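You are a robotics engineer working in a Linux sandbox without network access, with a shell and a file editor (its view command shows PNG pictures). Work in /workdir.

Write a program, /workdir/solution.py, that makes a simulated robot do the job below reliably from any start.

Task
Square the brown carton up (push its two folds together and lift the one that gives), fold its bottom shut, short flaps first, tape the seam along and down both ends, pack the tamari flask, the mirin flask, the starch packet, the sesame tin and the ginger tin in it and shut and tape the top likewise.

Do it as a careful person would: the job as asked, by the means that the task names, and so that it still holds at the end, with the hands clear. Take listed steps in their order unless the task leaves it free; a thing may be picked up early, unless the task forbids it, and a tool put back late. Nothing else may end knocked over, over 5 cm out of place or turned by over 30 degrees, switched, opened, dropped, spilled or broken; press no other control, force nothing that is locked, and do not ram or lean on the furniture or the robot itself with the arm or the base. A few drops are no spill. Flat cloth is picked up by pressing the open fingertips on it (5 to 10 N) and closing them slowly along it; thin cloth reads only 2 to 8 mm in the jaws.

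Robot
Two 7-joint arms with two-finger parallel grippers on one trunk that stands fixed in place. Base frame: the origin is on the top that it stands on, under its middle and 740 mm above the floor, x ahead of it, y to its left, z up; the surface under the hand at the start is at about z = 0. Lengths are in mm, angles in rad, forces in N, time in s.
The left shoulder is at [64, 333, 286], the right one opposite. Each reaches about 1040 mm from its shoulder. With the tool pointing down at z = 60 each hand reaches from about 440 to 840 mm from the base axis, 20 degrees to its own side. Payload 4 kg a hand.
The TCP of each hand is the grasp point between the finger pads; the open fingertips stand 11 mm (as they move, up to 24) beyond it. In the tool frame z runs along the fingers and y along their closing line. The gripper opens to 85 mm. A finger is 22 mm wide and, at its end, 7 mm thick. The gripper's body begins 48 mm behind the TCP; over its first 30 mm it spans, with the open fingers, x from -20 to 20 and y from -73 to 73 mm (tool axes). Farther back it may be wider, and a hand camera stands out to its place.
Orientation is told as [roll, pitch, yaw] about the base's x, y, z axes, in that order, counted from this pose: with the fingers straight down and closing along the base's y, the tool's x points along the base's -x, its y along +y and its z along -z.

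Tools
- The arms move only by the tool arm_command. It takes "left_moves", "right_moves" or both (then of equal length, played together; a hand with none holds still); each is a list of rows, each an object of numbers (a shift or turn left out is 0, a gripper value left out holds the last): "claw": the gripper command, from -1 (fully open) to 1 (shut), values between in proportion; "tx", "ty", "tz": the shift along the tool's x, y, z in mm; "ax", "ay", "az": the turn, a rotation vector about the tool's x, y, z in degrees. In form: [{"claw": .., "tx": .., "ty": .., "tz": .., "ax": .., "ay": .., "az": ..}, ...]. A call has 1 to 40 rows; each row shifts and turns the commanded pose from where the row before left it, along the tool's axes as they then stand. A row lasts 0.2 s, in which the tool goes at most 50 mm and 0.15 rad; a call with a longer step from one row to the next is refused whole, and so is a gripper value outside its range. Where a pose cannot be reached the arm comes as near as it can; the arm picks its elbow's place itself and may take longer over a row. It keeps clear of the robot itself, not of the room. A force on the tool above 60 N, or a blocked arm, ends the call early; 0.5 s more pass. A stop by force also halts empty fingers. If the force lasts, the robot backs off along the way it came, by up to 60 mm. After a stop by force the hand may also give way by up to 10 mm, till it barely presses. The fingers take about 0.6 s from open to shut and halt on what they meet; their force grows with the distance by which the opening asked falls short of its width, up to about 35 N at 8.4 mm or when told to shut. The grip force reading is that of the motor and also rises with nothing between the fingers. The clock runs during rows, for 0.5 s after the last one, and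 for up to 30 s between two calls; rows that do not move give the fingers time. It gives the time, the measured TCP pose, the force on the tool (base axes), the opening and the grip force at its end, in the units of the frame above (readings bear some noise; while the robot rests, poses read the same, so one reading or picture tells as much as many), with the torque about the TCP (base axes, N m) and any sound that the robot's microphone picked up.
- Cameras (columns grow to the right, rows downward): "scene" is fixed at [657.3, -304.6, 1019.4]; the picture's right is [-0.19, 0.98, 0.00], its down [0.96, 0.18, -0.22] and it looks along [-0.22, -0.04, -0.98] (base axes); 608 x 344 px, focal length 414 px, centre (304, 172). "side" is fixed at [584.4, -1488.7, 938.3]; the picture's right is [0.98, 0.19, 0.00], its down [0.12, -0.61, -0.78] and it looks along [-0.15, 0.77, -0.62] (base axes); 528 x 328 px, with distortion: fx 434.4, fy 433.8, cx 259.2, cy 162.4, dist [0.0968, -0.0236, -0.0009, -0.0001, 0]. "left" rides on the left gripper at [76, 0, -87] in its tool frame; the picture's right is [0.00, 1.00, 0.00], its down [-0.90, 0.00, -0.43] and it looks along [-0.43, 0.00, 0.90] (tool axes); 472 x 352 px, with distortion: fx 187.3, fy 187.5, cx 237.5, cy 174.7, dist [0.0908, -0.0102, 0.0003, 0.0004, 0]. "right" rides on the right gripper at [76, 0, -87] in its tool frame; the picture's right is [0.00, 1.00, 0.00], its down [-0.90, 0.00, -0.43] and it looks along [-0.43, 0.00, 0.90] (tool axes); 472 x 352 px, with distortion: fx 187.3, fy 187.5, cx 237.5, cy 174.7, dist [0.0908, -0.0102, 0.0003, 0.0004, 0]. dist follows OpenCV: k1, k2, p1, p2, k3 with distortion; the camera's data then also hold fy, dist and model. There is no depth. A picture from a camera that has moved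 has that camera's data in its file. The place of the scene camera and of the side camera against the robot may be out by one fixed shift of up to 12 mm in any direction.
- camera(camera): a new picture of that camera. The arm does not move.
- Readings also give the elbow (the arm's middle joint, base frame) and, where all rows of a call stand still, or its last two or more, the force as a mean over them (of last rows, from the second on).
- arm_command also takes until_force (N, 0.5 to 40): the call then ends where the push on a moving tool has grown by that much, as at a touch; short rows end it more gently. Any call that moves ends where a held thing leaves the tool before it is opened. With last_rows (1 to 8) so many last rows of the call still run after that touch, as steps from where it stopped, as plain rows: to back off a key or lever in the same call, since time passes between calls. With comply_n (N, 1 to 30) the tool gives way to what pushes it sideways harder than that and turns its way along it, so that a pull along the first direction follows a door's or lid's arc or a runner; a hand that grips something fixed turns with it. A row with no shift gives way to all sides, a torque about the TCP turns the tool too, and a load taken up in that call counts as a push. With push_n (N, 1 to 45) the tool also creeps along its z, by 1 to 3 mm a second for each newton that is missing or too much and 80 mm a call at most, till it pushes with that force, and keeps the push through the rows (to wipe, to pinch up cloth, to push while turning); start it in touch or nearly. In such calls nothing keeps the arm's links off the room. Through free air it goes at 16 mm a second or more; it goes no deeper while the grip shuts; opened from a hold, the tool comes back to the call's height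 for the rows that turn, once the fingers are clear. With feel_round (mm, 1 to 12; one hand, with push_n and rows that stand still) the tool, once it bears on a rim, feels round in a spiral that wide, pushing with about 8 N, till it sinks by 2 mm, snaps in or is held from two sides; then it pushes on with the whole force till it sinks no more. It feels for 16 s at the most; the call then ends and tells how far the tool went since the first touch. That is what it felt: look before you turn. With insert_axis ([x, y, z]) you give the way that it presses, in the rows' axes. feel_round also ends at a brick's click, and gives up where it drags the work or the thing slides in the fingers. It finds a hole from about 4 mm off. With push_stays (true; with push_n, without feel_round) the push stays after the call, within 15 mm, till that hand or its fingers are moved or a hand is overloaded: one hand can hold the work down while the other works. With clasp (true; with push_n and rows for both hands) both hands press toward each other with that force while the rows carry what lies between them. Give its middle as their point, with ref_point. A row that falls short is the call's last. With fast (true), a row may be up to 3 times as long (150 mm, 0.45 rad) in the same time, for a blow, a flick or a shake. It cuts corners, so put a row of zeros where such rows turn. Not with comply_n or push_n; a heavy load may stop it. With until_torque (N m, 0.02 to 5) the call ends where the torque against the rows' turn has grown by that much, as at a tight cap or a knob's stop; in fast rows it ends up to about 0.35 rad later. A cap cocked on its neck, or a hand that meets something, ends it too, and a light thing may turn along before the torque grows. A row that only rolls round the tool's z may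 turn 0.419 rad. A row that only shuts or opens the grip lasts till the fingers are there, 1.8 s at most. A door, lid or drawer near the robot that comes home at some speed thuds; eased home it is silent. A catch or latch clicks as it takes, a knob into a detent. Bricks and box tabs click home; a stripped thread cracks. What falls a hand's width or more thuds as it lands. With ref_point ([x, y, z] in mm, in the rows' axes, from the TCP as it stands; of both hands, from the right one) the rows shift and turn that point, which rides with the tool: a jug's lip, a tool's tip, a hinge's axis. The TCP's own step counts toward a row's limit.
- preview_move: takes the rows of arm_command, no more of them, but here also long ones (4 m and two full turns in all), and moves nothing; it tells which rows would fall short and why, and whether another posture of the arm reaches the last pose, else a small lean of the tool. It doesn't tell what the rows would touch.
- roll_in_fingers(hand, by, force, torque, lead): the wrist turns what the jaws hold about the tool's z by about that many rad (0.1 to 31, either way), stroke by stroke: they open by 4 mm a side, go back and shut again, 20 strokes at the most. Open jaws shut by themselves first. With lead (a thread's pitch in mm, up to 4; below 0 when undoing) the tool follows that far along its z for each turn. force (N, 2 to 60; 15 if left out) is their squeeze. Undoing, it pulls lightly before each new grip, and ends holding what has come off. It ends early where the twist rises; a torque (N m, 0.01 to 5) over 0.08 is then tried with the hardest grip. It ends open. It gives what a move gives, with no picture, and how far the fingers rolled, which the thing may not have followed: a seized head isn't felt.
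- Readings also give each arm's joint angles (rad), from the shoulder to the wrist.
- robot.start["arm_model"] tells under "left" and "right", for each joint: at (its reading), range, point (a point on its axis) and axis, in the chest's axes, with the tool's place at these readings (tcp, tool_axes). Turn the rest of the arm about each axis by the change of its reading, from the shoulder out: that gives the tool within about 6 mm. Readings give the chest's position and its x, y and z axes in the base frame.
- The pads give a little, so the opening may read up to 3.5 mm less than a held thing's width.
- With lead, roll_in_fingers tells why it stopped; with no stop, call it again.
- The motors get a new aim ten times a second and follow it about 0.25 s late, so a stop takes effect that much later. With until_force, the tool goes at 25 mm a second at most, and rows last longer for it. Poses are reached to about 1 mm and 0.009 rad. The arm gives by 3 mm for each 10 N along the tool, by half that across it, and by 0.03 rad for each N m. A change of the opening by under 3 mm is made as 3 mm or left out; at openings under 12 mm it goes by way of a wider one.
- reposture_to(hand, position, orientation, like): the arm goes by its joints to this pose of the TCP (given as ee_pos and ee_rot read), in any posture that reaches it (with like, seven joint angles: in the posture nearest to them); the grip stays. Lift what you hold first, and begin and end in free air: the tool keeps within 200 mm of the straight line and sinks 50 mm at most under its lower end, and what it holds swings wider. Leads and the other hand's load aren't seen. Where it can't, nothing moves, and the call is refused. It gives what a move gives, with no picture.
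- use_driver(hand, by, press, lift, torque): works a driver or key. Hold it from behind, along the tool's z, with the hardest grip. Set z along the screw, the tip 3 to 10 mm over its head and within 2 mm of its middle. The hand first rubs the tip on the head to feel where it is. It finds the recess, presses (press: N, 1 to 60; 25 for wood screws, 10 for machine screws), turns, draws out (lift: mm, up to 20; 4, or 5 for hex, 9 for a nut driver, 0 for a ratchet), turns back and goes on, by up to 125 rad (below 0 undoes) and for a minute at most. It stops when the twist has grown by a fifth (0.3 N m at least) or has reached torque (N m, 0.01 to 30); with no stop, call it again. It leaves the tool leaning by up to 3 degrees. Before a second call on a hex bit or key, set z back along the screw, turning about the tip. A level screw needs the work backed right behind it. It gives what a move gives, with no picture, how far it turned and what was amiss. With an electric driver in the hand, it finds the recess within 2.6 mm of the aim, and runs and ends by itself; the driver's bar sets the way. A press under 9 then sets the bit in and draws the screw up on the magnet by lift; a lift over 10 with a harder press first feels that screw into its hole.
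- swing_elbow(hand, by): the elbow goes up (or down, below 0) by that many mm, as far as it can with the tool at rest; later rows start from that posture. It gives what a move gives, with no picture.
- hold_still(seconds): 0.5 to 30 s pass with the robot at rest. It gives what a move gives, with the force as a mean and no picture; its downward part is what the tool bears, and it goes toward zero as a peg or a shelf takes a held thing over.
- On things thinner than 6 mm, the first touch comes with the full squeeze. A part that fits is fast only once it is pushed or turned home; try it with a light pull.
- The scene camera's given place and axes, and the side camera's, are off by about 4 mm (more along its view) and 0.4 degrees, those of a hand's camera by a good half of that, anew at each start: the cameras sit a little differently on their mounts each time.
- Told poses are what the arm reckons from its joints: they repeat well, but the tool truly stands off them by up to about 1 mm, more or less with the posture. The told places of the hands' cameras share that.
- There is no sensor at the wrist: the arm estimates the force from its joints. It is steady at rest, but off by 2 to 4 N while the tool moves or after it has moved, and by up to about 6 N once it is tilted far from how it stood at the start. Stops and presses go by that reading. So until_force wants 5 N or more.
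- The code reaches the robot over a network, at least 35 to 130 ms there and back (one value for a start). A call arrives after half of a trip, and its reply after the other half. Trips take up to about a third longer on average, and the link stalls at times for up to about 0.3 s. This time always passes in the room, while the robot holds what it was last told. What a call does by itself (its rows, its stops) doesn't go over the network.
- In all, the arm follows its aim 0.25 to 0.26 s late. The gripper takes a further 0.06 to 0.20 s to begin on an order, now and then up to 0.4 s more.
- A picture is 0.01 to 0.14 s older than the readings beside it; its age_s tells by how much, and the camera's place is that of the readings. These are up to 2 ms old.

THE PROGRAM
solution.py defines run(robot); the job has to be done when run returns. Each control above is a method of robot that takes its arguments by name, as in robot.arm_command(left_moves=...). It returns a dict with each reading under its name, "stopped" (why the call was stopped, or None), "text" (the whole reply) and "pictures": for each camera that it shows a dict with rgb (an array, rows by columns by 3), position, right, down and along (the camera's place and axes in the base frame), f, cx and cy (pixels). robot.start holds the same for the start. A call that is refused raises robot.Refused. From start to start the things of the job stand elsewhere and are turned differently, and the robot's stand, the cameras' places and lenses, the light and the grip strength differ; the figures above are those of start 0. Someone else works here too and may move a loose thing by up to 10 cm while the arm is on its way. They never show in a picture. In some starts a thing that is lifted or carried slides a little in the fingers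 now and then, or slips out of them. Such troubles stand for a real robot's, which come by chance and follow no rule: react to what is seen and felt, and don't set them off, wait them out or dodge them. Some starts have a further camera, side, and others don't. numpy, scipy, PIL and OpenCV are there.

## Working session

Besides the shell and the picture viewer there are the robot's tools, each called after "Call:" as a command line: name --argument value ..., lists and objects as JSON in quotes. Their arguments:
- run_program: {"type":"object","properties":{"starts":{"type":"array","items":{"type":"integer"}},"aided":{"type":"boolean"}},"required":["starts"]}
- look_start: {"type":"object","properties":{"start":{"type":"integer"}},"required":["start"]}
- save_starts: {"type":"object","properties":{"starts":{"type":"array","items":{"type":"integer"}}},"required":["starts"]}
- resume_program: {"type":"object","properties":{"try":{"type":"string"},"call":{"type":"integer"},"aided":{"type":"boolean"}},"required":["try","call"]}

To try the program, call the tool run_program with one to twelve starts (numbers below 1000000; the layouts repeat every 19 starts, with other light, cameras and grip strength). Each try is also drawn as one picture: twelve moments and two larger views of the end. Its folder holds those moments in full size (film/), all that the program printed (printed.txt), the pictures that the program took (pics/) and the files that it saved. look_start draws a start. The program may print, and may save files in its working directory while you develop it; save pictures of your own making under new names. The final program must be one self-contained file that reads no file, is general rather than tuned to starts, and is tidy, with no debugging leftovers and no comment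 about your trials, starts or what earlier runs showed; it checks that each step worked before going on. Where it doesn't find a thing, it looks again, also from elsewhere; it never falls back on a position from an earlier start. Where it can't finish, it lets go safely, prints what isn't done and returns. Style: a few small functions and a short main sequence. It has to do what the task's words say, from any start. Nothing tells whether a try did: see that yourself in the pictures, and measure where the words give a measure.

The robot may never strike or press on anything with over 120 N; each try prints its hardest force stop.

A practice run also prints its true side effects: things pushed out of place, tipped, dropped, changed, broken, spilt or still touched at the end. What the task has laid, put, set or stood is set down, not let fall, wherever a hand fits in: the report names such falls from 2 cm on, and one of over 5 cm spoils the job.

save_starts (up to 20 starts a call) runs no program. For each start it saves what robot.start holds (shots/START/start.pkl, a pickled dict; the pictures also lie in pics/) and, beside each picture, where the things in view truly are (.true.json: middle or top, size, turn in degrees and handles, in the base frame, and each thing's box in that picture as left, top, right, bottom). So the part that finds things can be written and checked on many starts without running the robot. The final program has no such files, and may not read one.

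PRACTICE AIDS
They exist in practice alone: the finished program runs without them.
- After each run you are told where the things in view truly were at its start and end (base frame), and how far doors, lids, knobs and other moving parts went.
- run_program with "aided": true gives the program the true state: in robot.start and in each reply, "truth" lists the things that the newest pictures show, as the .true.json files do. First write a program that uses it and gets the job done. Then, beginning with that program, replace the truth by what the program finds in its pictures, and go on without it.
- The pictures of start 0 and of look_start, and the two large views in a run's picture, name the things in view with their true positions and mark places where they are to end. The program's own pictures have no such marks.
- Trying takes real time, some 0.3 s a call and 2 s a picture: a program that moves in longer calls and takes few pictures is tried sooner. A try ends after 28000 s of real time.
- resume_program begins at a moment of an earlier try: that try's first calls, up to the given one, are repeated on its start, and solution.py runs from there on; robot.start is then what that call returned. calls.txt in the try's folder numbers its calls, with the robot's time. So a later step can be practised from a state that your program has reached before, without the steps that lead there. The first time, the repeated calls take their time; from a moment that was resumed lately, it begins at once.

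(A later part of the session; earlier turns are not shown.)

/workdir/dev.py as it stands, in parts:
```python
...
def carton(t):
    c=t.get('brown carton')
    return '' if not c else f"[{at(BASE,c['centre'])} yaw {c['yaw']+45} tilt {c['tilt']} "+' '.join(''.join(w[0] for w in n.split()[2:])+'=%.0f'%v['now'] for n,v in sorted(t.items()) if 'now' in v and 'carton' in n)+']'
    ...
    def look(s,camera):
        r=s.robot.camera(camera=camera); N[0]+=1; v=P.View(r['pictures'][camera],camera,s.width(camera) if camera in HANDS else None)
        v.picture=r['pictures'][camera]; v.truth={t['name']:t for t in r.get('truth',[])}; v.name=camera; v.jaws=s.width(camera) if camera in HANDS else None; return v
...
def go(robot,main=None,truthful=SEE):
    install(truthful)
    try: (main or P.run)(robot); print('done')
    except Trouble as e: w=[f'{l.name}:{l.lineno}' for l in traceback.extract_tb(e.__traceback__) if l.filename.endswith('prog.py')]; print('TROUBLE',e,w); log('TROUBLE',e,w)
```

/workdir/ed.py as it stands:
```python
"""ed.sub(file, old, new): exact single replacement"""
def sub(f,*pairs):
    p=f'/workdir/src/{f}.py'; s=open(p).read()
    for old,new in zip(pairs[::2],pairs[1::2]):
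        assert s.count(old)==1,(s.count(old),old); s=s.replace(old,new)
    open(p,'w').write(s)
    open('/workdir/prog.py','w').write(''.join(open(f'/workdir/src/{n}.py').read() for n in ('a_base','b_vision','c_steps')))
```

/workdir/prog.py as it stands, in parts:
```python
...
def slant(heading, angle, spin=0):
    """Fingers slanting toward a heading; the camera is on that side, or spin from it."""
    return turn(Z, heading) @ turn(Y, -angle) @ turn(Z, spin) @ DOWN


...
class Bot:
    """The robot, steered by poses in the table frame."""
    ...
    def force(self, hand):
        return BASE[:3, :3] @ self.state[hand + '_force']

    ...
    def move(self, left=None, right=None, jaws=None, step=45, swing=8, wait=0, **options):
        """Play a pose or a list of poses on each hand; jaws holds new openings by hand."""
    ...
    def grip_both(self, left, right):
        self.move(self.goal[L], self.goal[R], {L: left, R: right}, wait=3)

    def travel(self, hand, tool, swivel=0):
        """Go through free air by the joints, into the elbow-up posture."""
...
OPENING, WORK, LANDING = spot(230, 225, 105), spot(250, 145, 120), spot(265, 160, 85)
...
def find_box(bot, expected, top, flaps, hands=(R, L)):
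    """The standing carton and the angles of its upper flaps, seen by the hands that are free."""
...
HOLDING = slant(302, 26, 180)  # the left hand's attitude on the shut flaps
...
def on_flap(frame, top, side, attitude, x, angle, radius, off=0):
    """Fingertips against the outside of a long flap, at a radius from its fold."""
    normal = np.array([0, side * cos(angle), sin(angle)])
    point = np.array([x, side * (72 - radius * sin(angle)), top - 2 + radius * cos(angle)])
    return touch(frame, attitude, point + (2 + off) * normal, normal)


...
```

View /workdir/v/m.png

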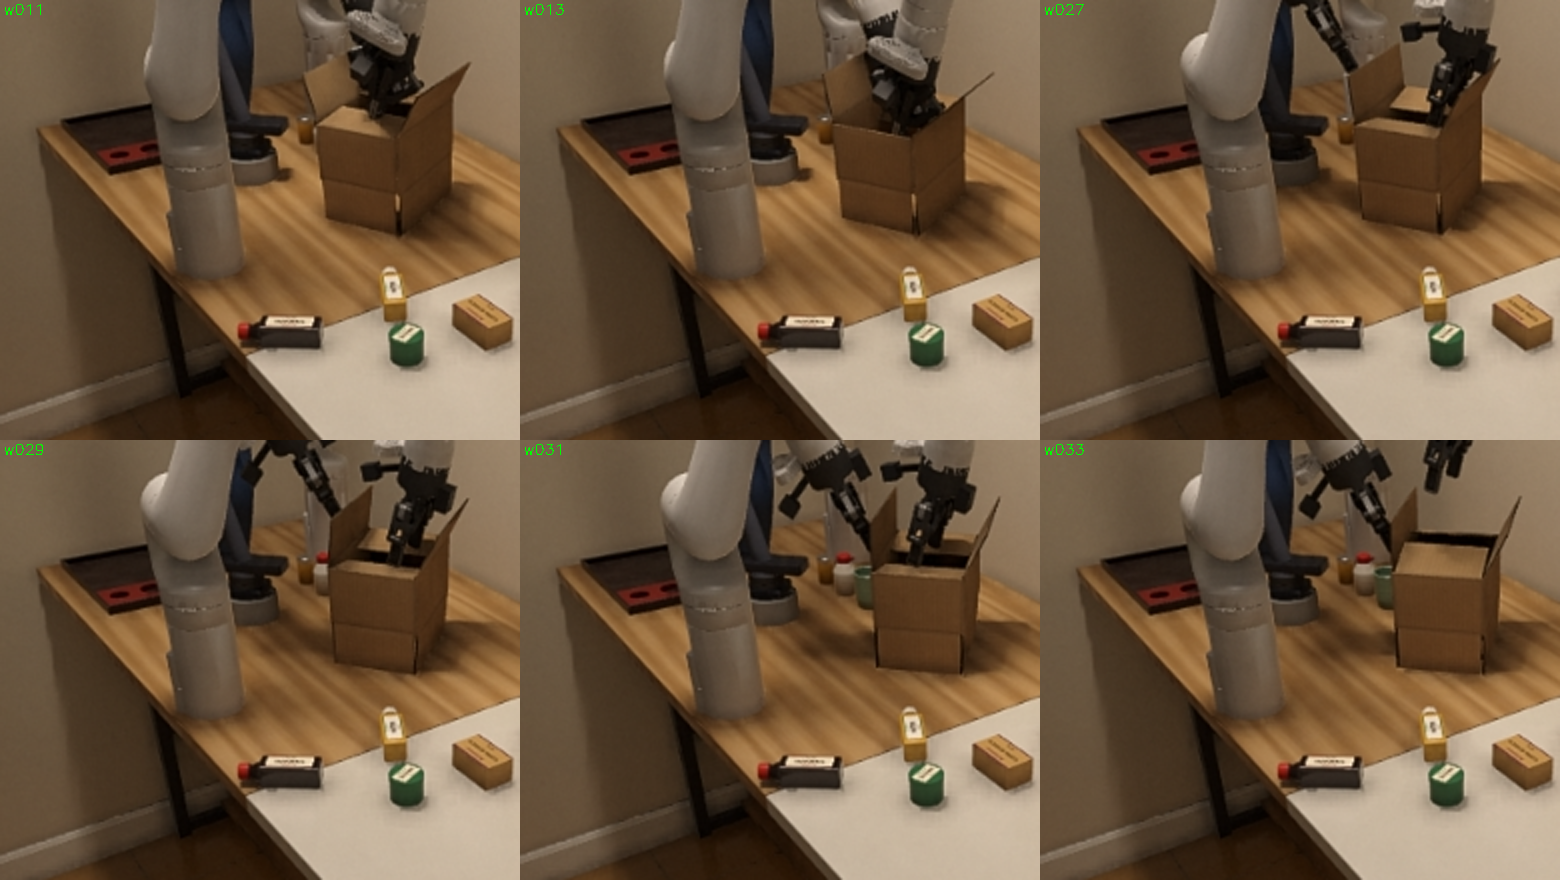

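```bash
cd /workdir; cat > solution.py <<'E'
import sys; sys.path.insert(0,'/workdir')
import dev
from prog import *
import prog as P
def main(robot):
    bot=Bot(robot); top=169
    box=find_box(bot,WORK,169,(70,70,0,-26)); F=box.frame
    def st(tag):
        v=bot.look('side'); cv2.imwrite(f'w{tag}.png',v.picture['rgb'][:,:,::-1]); print(tag,bot.force(L)@F[:3,:3],bot.force(R)@F[:3,:3],dev.carton(v.truth))
    l=lambda a,r,off=0:on_flap(F,top,1,HOLDING,0,a,r,off)
    r_=lambda a,r,off=0:on_flap(F,top,-1,slant(38,33),0,a,r,off)
    bot.grip_both(0,0); bot.travel(L,l(-3,105,4)); bot.travel(R,r_(-28,105,14))
    bot.move(l(-3,60,10),r_(-28,60,10),step=20); bot.move(l(-3,60),r_(-28,60),step=20,wait=2); st('a')
    bot.move([l(-3,60)]*4,[r_(a,60) for a in (-20,-14,-8,-3)],step=8,wait=2); st('b')
    for a in (5,12,20,30):
        bot.move(l(a,60-a/4),r_(a,60-a/4),step=4,wait=2); st(str(a))
def run(robot): dev.go(robot,main)
E
```

```text
(no output)
```

Call:
resume_program --try "056_start11" --call 56 --aided true

```text
start 11: the program ran to its end; ended at 173 s after 22 calls; force stops 0; side effects: carton back bottom is still touched; carton front bottom is still touched; picture: runs/058_start11/film.png
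truly, at the start (base frame, mm): brown carton middle [510.0, -629.0, 2.0], turned -45.0 degrees; tamari flask middle [225.0, -512.0, 17.0], turned -172.0 degrees; brown carton inside top [480.0, -658.0, 74.0], turned -45.0 degrees; mirin flask middle [347.0, -388.0, 17.0], turned 107.0 degrees; starch packet middle [482.0, -446.0, 18.0], turned 135.0 degrees; sesame tin middle [394.0, -518.0, 19.0], turned 68.0 degrees; ginger tin middle [556.0, -355.0, 20.0], turned -20.0 degrees; brown carton left wall middle [489.0, -607.0, 8.0], turned to 2.0 degrees (shut 90.0, open 0.0); brown carton left bottom flap middle [432.0, -664.0, 8.0], turned to 0.0 degrees (shut 90.0, open 0.0); brown carton front bottom flap middle [451.0, -688.0, 2.0], turned to 0.0 degrees (shut 90.0, open 0.0); brown carton left top flap middle [545.0, -551.0, 8.0], turned to 0.0 degrees (shut 90.0, open 0.0); brown carton front top flap middle [569.0, -569.0, 2.0], turned to 0.0 degrees (shut 90.0, open 0.0); brown carton back wall middle [609.0, -728.0, 11.0], turned to 178.0 degrees (shut 90.0, open 0.0); brown carton back bottom flap middle [549.0, -787.0, 11.0], turned to 0.0 degrees (shut 90.0, open 0.0); brown carton back top flap middle [668.0, -668.0, 11.0], turned to 0.0 degrees (shut 90.0, open 0.0); brown carton right wall middle [630.0, -749.0, 4.0], turned to 2.0 degrees (shut 90.0, open 0.0)
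truly, at the end (base frame, mm): brown carton middle [196.0, -57.0, 119.0], turned -102.0 degrees; tamari flask middle [225.0, -512.0, 17.0], turned -172.0 degrees; brown carton inside top [266.0, -73.0, 161.0], turned -102.0 degrees; mirin flask middle [347.0, -388.0, 17.0], turned 107.0 degrees; starch packet middle [482.0, -446.0, 18.0], turned 135.0 degrees; sesame tin middle [394.0, -518.0, 19.0], turned 68.0 degrees; ginger tin middle [556.0, -355.0, 20.0], turned -20.0 degrees; brown carton back bottom flap middle [331.0, -87.0, 202.0], turned to 9.2 degrees (shut 90.0, open 0.0); brown carton front bottom flap middle [201.0, -59.0, 202.0], turned to 9.2 degrees (shut 90.0, open 0.0); brown carton right bottom flap middle [251.0, -139.0, 175.0], turned to 70.7 degrees (shut 90.0, open 0.0); brown carton back wall middle [336.0, -88.0, 119.0], turned to 90.1 degrees (shut 90.0, open 0.0); brown carton left bottom flap middle [281.0, -6.0, 175.0], turned to 70.9 degrees (shut 90.0, open 0.0); brown carton right wall middle [244.0, -172.0, 119.0], turned to 89.9 degrees (shut 90.0, open 0.0); brown carton left wall middle [288.0, 27.0, 119.0], turned to 89.9 degrees (shut 90.0, open 0.0); brown carton back top flap middle [336.0, -88.0, 35.0], turned to 0.8 degrees (shut 90.0, open 0.0); brown carton front top flap middle [197.0, -57.0, 35.0], turned to 1.8 degrees (shut 90.0, open 0.0)
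truly, parts that move: brown carton left wall turns from 90 (shut) to 0 (open) degrees: 2 at the start, 2 to 89.9 on the way, 89.9 at the end; brown carton left bottom flap turns from 90 (shut) to 0 (open) degrees: 0 at the start, 0 to 127.2 on the way, 70.9 at the end; brown carton front bottom flap turns from 90 (shut) to 0 (open) degrees: 0 at the start, -15.3 to 9.2 on the way, 9.2 at the end; brown carton left top flap turns from 90 (shut) to 0 (open) degrees: 0 at the start, 0 to 0 on the way, 0 at the end; brown carton front top flap turns from 90 (shut) to 0 (open) degrees: 0 at the start, 0 to 1.8 on the way, 1.8 at the end; brown carton back wall turns from 90 (shut) to 0 (open) degrees: 178 at the start, 90.1 to 178 on the way, 90.1 at the end; brown carton back bottom flap turns from 90 (shut) to 0 (open) degrees: 0 at the start, -48.9 to 9.2 on the way, 9.2 at the end; brown carton back top flap turns from 90 (shut) to 0 (open) degrees: 0 at the start, -1 to 0.8 on the way, 0.8 at the end
a [-1.5  0.4 -0.8] [ 0.7 -1.9 -0.6] [[175.4  96.2 119. ] yaw -54.0 tilt 90 bbf=-26 btf=-1 bw=93 fbf=-3 ftf=1 lbf=70 lw=87 rbf=70 rw=87]
b [-1.6  2.  -0.8] [-0.9 -2.2 -1.2] [[173.9  94.8 119. ] yaw -55.0 tilt 88 bbf=-10 btf=-1 bw=92 fbf=1 ftf=1 lbf=70 lw=88 rbf=70 rw=88]
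5 [-0.3  1.7 -2.5] [-0.7 -3.3 -1.3] [[178.9  98.3 119. ] yaw -56.0 tilt 88 bbf=4 btf=-1 bw=92 fbf=4 ftf=1 lbf=70 lw=88 rbf=70 rw=88]
12 [0.7 6.4 1.5] [-0.  -7.4  0.1] [[178.2  97.6 119. ] yaw -57.0 tilt 89 bbf=8 btf=-1 bw=90 fbf=8 ftf=1 lbf=70 lw=90 rbf=70 rw=90]
20 [ 3.6 18.2  8.7] [  0.8 -20.5   1.5] [[178.2  97.6 119. ] yaw -57.0 tilt 89 bbf=9 btf=-1 bw=90 fbf=9 ftf=2 lbf=71 lw=90 rbf=70 rw=90]
30 [ 7.4 30.  19.1] [ -2.  -27.6  10.8] [[178.9  98.3 119. ] yaw -57.0 tilt 90 bbf=9 btf=1 bw=90 fbf=9 ftf=2 lbf=71 lw=90 rbf=71 rw=90]
done
```

```bash
cd /workdir; ls; wc -l src/*.py dev.py dry.py ed.py; cat src/a_base.py
```

```text
__pycache__
build.sh
dev.py
dry.py
dv.py
ed.py
lib.py
mont.py
old
pics
plan.py
prog.py
runs
shots
solution.py
src
start0
steps.py
util.py
v
  278 src/a_base.py
   10 src/b_vision.py
  500 src/c_steps.py
  100 dev.py
   68 dry.py
    7 ed.py
  963 total
"""Square up a flat carton, tape its bottom, pack five goods into it and tape its top.

Lengths are in mm and angles in degrees; poses are 4 x 4 matrices in the table frame, which is
the base frame turned so that x runs along the table and y toward the wall.
"""
from collections import namedtuple

import cv2
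import numpy as np
from scipy.spatial.transform import Rotation

L, R = HANDS = 'left', 'right'
X, Y, Z = np.eye(3)
inv = np.linalg.inv


class Trouble(Exception):
    """A step did not go as planned."""


def check(good, complaint):
    if not good:
        raise Trouble(complaint)


# ---------------------------------------------------------------- geometry

def sin(degrees):
    return np.sin(np.radians(degrees))


def cos(degrees):
    return np.cos(np.radians(degrees))


def unit(vector):
    return np.asarray(vector, float) / np.linalg.norm(vector)


def pose(point, axes=np.eye(3)):
    frame = np.eye(4)
    frame[:3, :3], frame[:3, 3] = axes, point
    return frame


def shift(*offset):
    return pose(np.ravel(offset))


def turn(axis, degrees):
    return pose(0, Rotation.from_rotvec(axis * np.radians(degrees)).as_matrix())


def spot(x, y, yaw, z=0):
    return shift(x, y, z) @ turn(Z, yaw)


def aim(point, z, x=None, y=None):
    """The frame at a point with this z axis and its x (or y) axis near the one given."""
    z = unit(z)
    x = np.cross(y, z) if x is None else np.asarray(x, float)
    x = unit(x - z * (x @ z))
    return pose(point, np.column_stack([x, np.cross(z, x), z]))


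def at(frame, points):
    return np.asarray(points, float) @ frame[:3, :3].T + frame[:3, 3]


def raised(frame, height):
    return shift(0, 0, height) @ frame


def backed(tool, distance):
    return tool @ shift(0, 0, -distance)


def rotation_between(a, b):
    return Rotation.from_matrix(a[:3, :3].T @ b[:3, :3]).as_rotvec()


def blend(a, b, share):
    part = Rotation.from_rotvec(rotation_between(a, b) * share).as_matrix()
    return pose(a[:3, 3] + share * (b[:3, 3] - a[:3, 3]), a[:3, :3] @ part)


def gap(a, b):
    """Distance and angle between two poses."""
    return np.linalg.norm(a[:3, 3] - b[:3, 3]), np.degrees(np.linalg.norm(rotation_between(a, b)))


def near(a, b, distance, angle):
    return np.all(np.less(gap(a, b), (distance, angle)))


# ---------------------------------------------------------------- arms and hands

BASE = turn(Z, 45)
DOWN = aim(0, -Z, x=X)
CAMERA = aim([76, 0, -87], [-.431, 0, .902], x=Y)
SHOULDER = {L: at(BASE, [60, 330, 286]), R: at(BASE, [60, -330, 286])}
UPPER_ARM, FOREARM, WRIST = 421, 314.4, 309.5
JOINT_RANGE = np.array([3.05, 2.2, 3.05, 2.53, 3.05, 2.04, 3.05])


def tip(width):
    """How far the fingertips stand beyond the TCP at this opening."""
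    return 24 - 57 * (1 - np.sqrt(1 - ((width / 2 - 5) / 57) ** 2))


def lean(toward_x, toward_y, spin):
    """Fingers down with the camera at heading spin, and the wrist leaning toward +x and +y."""
    return turn(X, -toward_y) @ turn(Y, toward_x) @ turn(Z, spin) @ DOWN


def slant(heading, angle, spin=0):
    """Fingers slanting toward a heading; the camera is on that side, or spin from it."""
    return turn(Z, heading) @ turn(Y, -angle) @ turn(Z, spin) @ DOWN


def touch(frame, attitude, point, normal=Z, width=0):
    """The tool pose whose fingertips lie against the plane through a point of the frame."""
    across = np.abs(normal @ attitude[:3, :3])
    stand_off = 10 * across[0] + (width / 2 + 6) * across[1]
    return backed(frame @ shift(point + normal * stand_off) @ attitude, tip(width))


def watch(eye, target, top, tilt):
    """The tool pose whose camera sees the target tilt degrees above the picture's middle."""
    view = aim(eye, np.subtract(target, eye), y=-np.asarray(top, float))
    return view @ turn(X, -tilt) @ inv(CAMERA)


def limbs(hand, tool, swivel=0):
    """Elbow and wrist, from the shoulder, with the elbow swivelled out of its highest place."""
    wrist = at(tool, [0, 0, -WRIST]) - SHOULDER[hand]
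    span, along = np.clip(np.linalg.norm(wrist), 110, 735), unit(wrist)
    up = unit(Z - along * along[2])
    foot = (UPPER_ARM ** 2 - FOREARM ** 2 + span ** 2) / (2 * span)
    outward = up * cos(swivel) + np.cross(along, up) * sin(swivel)
    return foot * along + np.sqrt(UPPER_ARM ** 2 - foot ** 2) * outward, wrist


def posture(hand, tool, swivel=0):
    """The joint angles (rad) that put the tool there with the elbow up."""
    elbow, wrist = (point @ BASE[:3, :3] for point in limbs(hand, tool, swivel))
    q1, q2 = np.arctan2(elbow[1], elbow[0]), np.arccos(elbow[2] / UPPER_ARM)
    if elbow[:2] @ wrist[:2] < 0:
        q1, q2 = q1 - np.copysign(np.pi, q1), -q2
    upper = Rotation.from_euler('ZY', [q1, q2]).as_matrix()
    forearm = unit(wrist - elbow) @ upper
    q3, q4 = np.arctan2(forearm[1], forearm[0]), np.arccos(forearm[2])
    lower = upper @ Rotation.from_euler('ZY', [q3, q4]).as_matrix()
    rest = lower.T @ (inv(BASE) @ tool @ turn(Z, 180))[:3, :3]
    q5, q6, q7 = Rotation.from_matrix(rest).as_euler('ZYZ')
    side = 1 if hand == L else -1
    return np.array([-side * q1, q2, side * q3, q4, side * q5, q6, side * q7])


def reaches(hand, *tools):
    """Whether the arm takes all these poses with some play left in its joints."""
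    return all(np.linalg.norm(limbs(hand, tool)[1]) < 725
               and np.all(np.abs(posture(hand, tool)) < JOINT_RANGE - .06) for tool in tools)


def hand_balls(tool, width):
    """Centres and radii of balls that fill the hand."""
    end = tip(width)
    finger = [(x, width / 2 + 3.5, end - z, 4.5) for x in (-6, 6) for z in (4, 12, 20)]
    finger += [(x, width / 2 + 8, end - 32, 8) for x in (-6, 6)]
    finger += [(0, width / 2 + 12, end - 48, 14), (0, width / 5 + 40, -58, 16),
               (0, width / 8 + 46, -74, 17), (55, 25, -175, 20)]
    body = [(0, 0, -68, 21), (76, 0, -97, 24), (50, 0, -115, 14), (-52, 0, -118, 24)]
    body += [(0, 0, -z, 42) for z in range(100, 320, 35)]
    balls = np.vstack([finger, np.multiply(finger, [1, -1, 1, 1]), body])
    return at(tool, balls[:, :3]), balls[:, 3]


def clearance(hand, tool, width, blocks):
    """The hand's distance from its own arm and from blocks, each a frame on the table and a size."""
    centres, radii = hand_balls(tool, width)
    elbow = limbs(hand, tool)[0]
    arm = SHOULDER[hand] + np.vstack([np.linspace(-250 * Z, 0, 6), np.linspace(0, .8 * elbow, 8)])
    distances = [np.linalg.norm(centres[:, None] - arm, axis=2).min(axis=1) - 65]
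    for frame, size in blocks:
        half = np.divide(size, 2)
        outside = np.abs(at(inv(frame), centres) - half * Z) - half
        distances.append(np.linalg.norm(np.maximum(outside, 0), axis=1))
    return (np.array(distances) - radii).min()


class Bot:
    """The robot, steered by poses in the table frame."""

    def __init__(self, robot):
        self.robot, self.state = robot, robot.start
        self.goal = {hand: self.tool(hand) for hand in HANDS}
        self.carrying = None

    def tool(self, hand):
        axes = Rotation.from_euler('xyz', self.state[hand + '_ee_rot']).as_matrix()
        return BASE @ pose(self.state[hand + '_ee_pos'], axes) @ turn(Y, 180)

    def force(self, hand):
        return BASE[:3, :3] @ self.state[hand + '_force']

    def width(self, hand):
        return self.state[hand + '_gripper_width']

    def call(self, control, **arguments):
        """Use a control, and tell what stopped it short, if anything."""
        try:
            self.state = getattr(self.robot, control)(**arguments)
        except self.robot.Refused as refusal:
            raise Trouble(f'a move was refused: {refusal}')
        stop = self.state['stopped'] or ('out of reach' in self.state['text'] and 'out of reach')
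        if stop or 'push_n' in arguments:
            self.goal.update({hand: self.tool(hand) for hand in HANDS
                              if self.state['stopped'] or hand + '_moves' in arguments})
        return stop

    def move(self, left=None, right=None, jaws=None, step=45, swing=8, wait=0, **options):
        """Play a pose or a list of poses on each hand; jaws holds new openings by hand."""
        paths = {hand: list(np.reshape(path, (-1, 4, 4)))
                 for hand, path in zip(HANDS, (left, right)) if path is not None}
        tracks = {hand: [self.goal[hand]] for hand in paths}
        for stations in zip(*paths.values()):
            legs = [(track, track[-1], end) for track, end in zip(tracks.values(), stations)]
            count = max(int(max(np.divide(gap(a, b), (step, swing))) + .999) for _, a, b in legs)
            for track, a, b in legs:
                track += [blend(a, b, share) for share in np.linspace(0, 1, max(count, 1) + 1)[1:]]
        for track in tracks.values():
            track += [track[-1]] * wait
        for first in range(0, len(track) - 1, 40):
            parts = {hand: track[first:first + 41] for hand, track in tracks.items()}
            self.goal.update({hand: part[-1] for hand, part in parts.items()})
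            moves = {hand + '_moves': rows(part, (jaws or {}).get(hand)) for hand, part in parts.items()}
            stop = self.call('arm_command', **moves, **options)
            if stop and 'left the tool' in stop and not self.carrying:
                return self.move(**{hand: path[-1] for hand, path in paths.items()},
                                 jaws=jaws, step=step, **options)
            check(not stop, stop)

    def go(self, hand, path, width=None, **options):
        self.move(**{hand: path}, jaws={hand: width}, **options)

    def grip(self, hand, width):
        self.go(hand, self.goal[hand], width)

    def grip_both(self, left, right):
        self.move(self.goal[L], self.goal[R], {L: left, R: right}, wait=3)

    def travel(self, hand, tool, swivel=0):
        """Go through free air by the joints, into the elbow-up posture."""
        if near(self.goal[hand], tool, .1, .1):
            return
        target = inv(BASE) @ tool @ turn(Y, 180)
        self.goal[hand] = tool
        stop = self.call('reposture_to', hand=hand, position=target[:3, 3].tolist(),
                         orientation=Rotation.from_matrix(target[:3, :3]).as_euler('xyz').tolist(),
                         like=posture(hand, tool, swivel).tolist())
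        check(not stop, stop)

    def look(self, camera):
        picture = self.robot.camera(camera=camera)['pictures'][camera]
        return View(picture, camera, self.width(camera) if camera in HANDS else None)


def rows(track, width):
    """The arm_command rows that lead along a list of poses."""
    result = []
    for a, b in zip(track, track[1:]):
        step = *(inv(a) @ b)[:3, 3], *np.degrees(rotation_between(a, b))
        result.append(dict(zip(('tx', 'ty', 'tz', 'ax', 'ay', 'az'), map(float, step))))
    if width is not None:
        result[0]['claw'] = float(np.clip(1 - 2 * width / 85, -1, 1))
    return result
```

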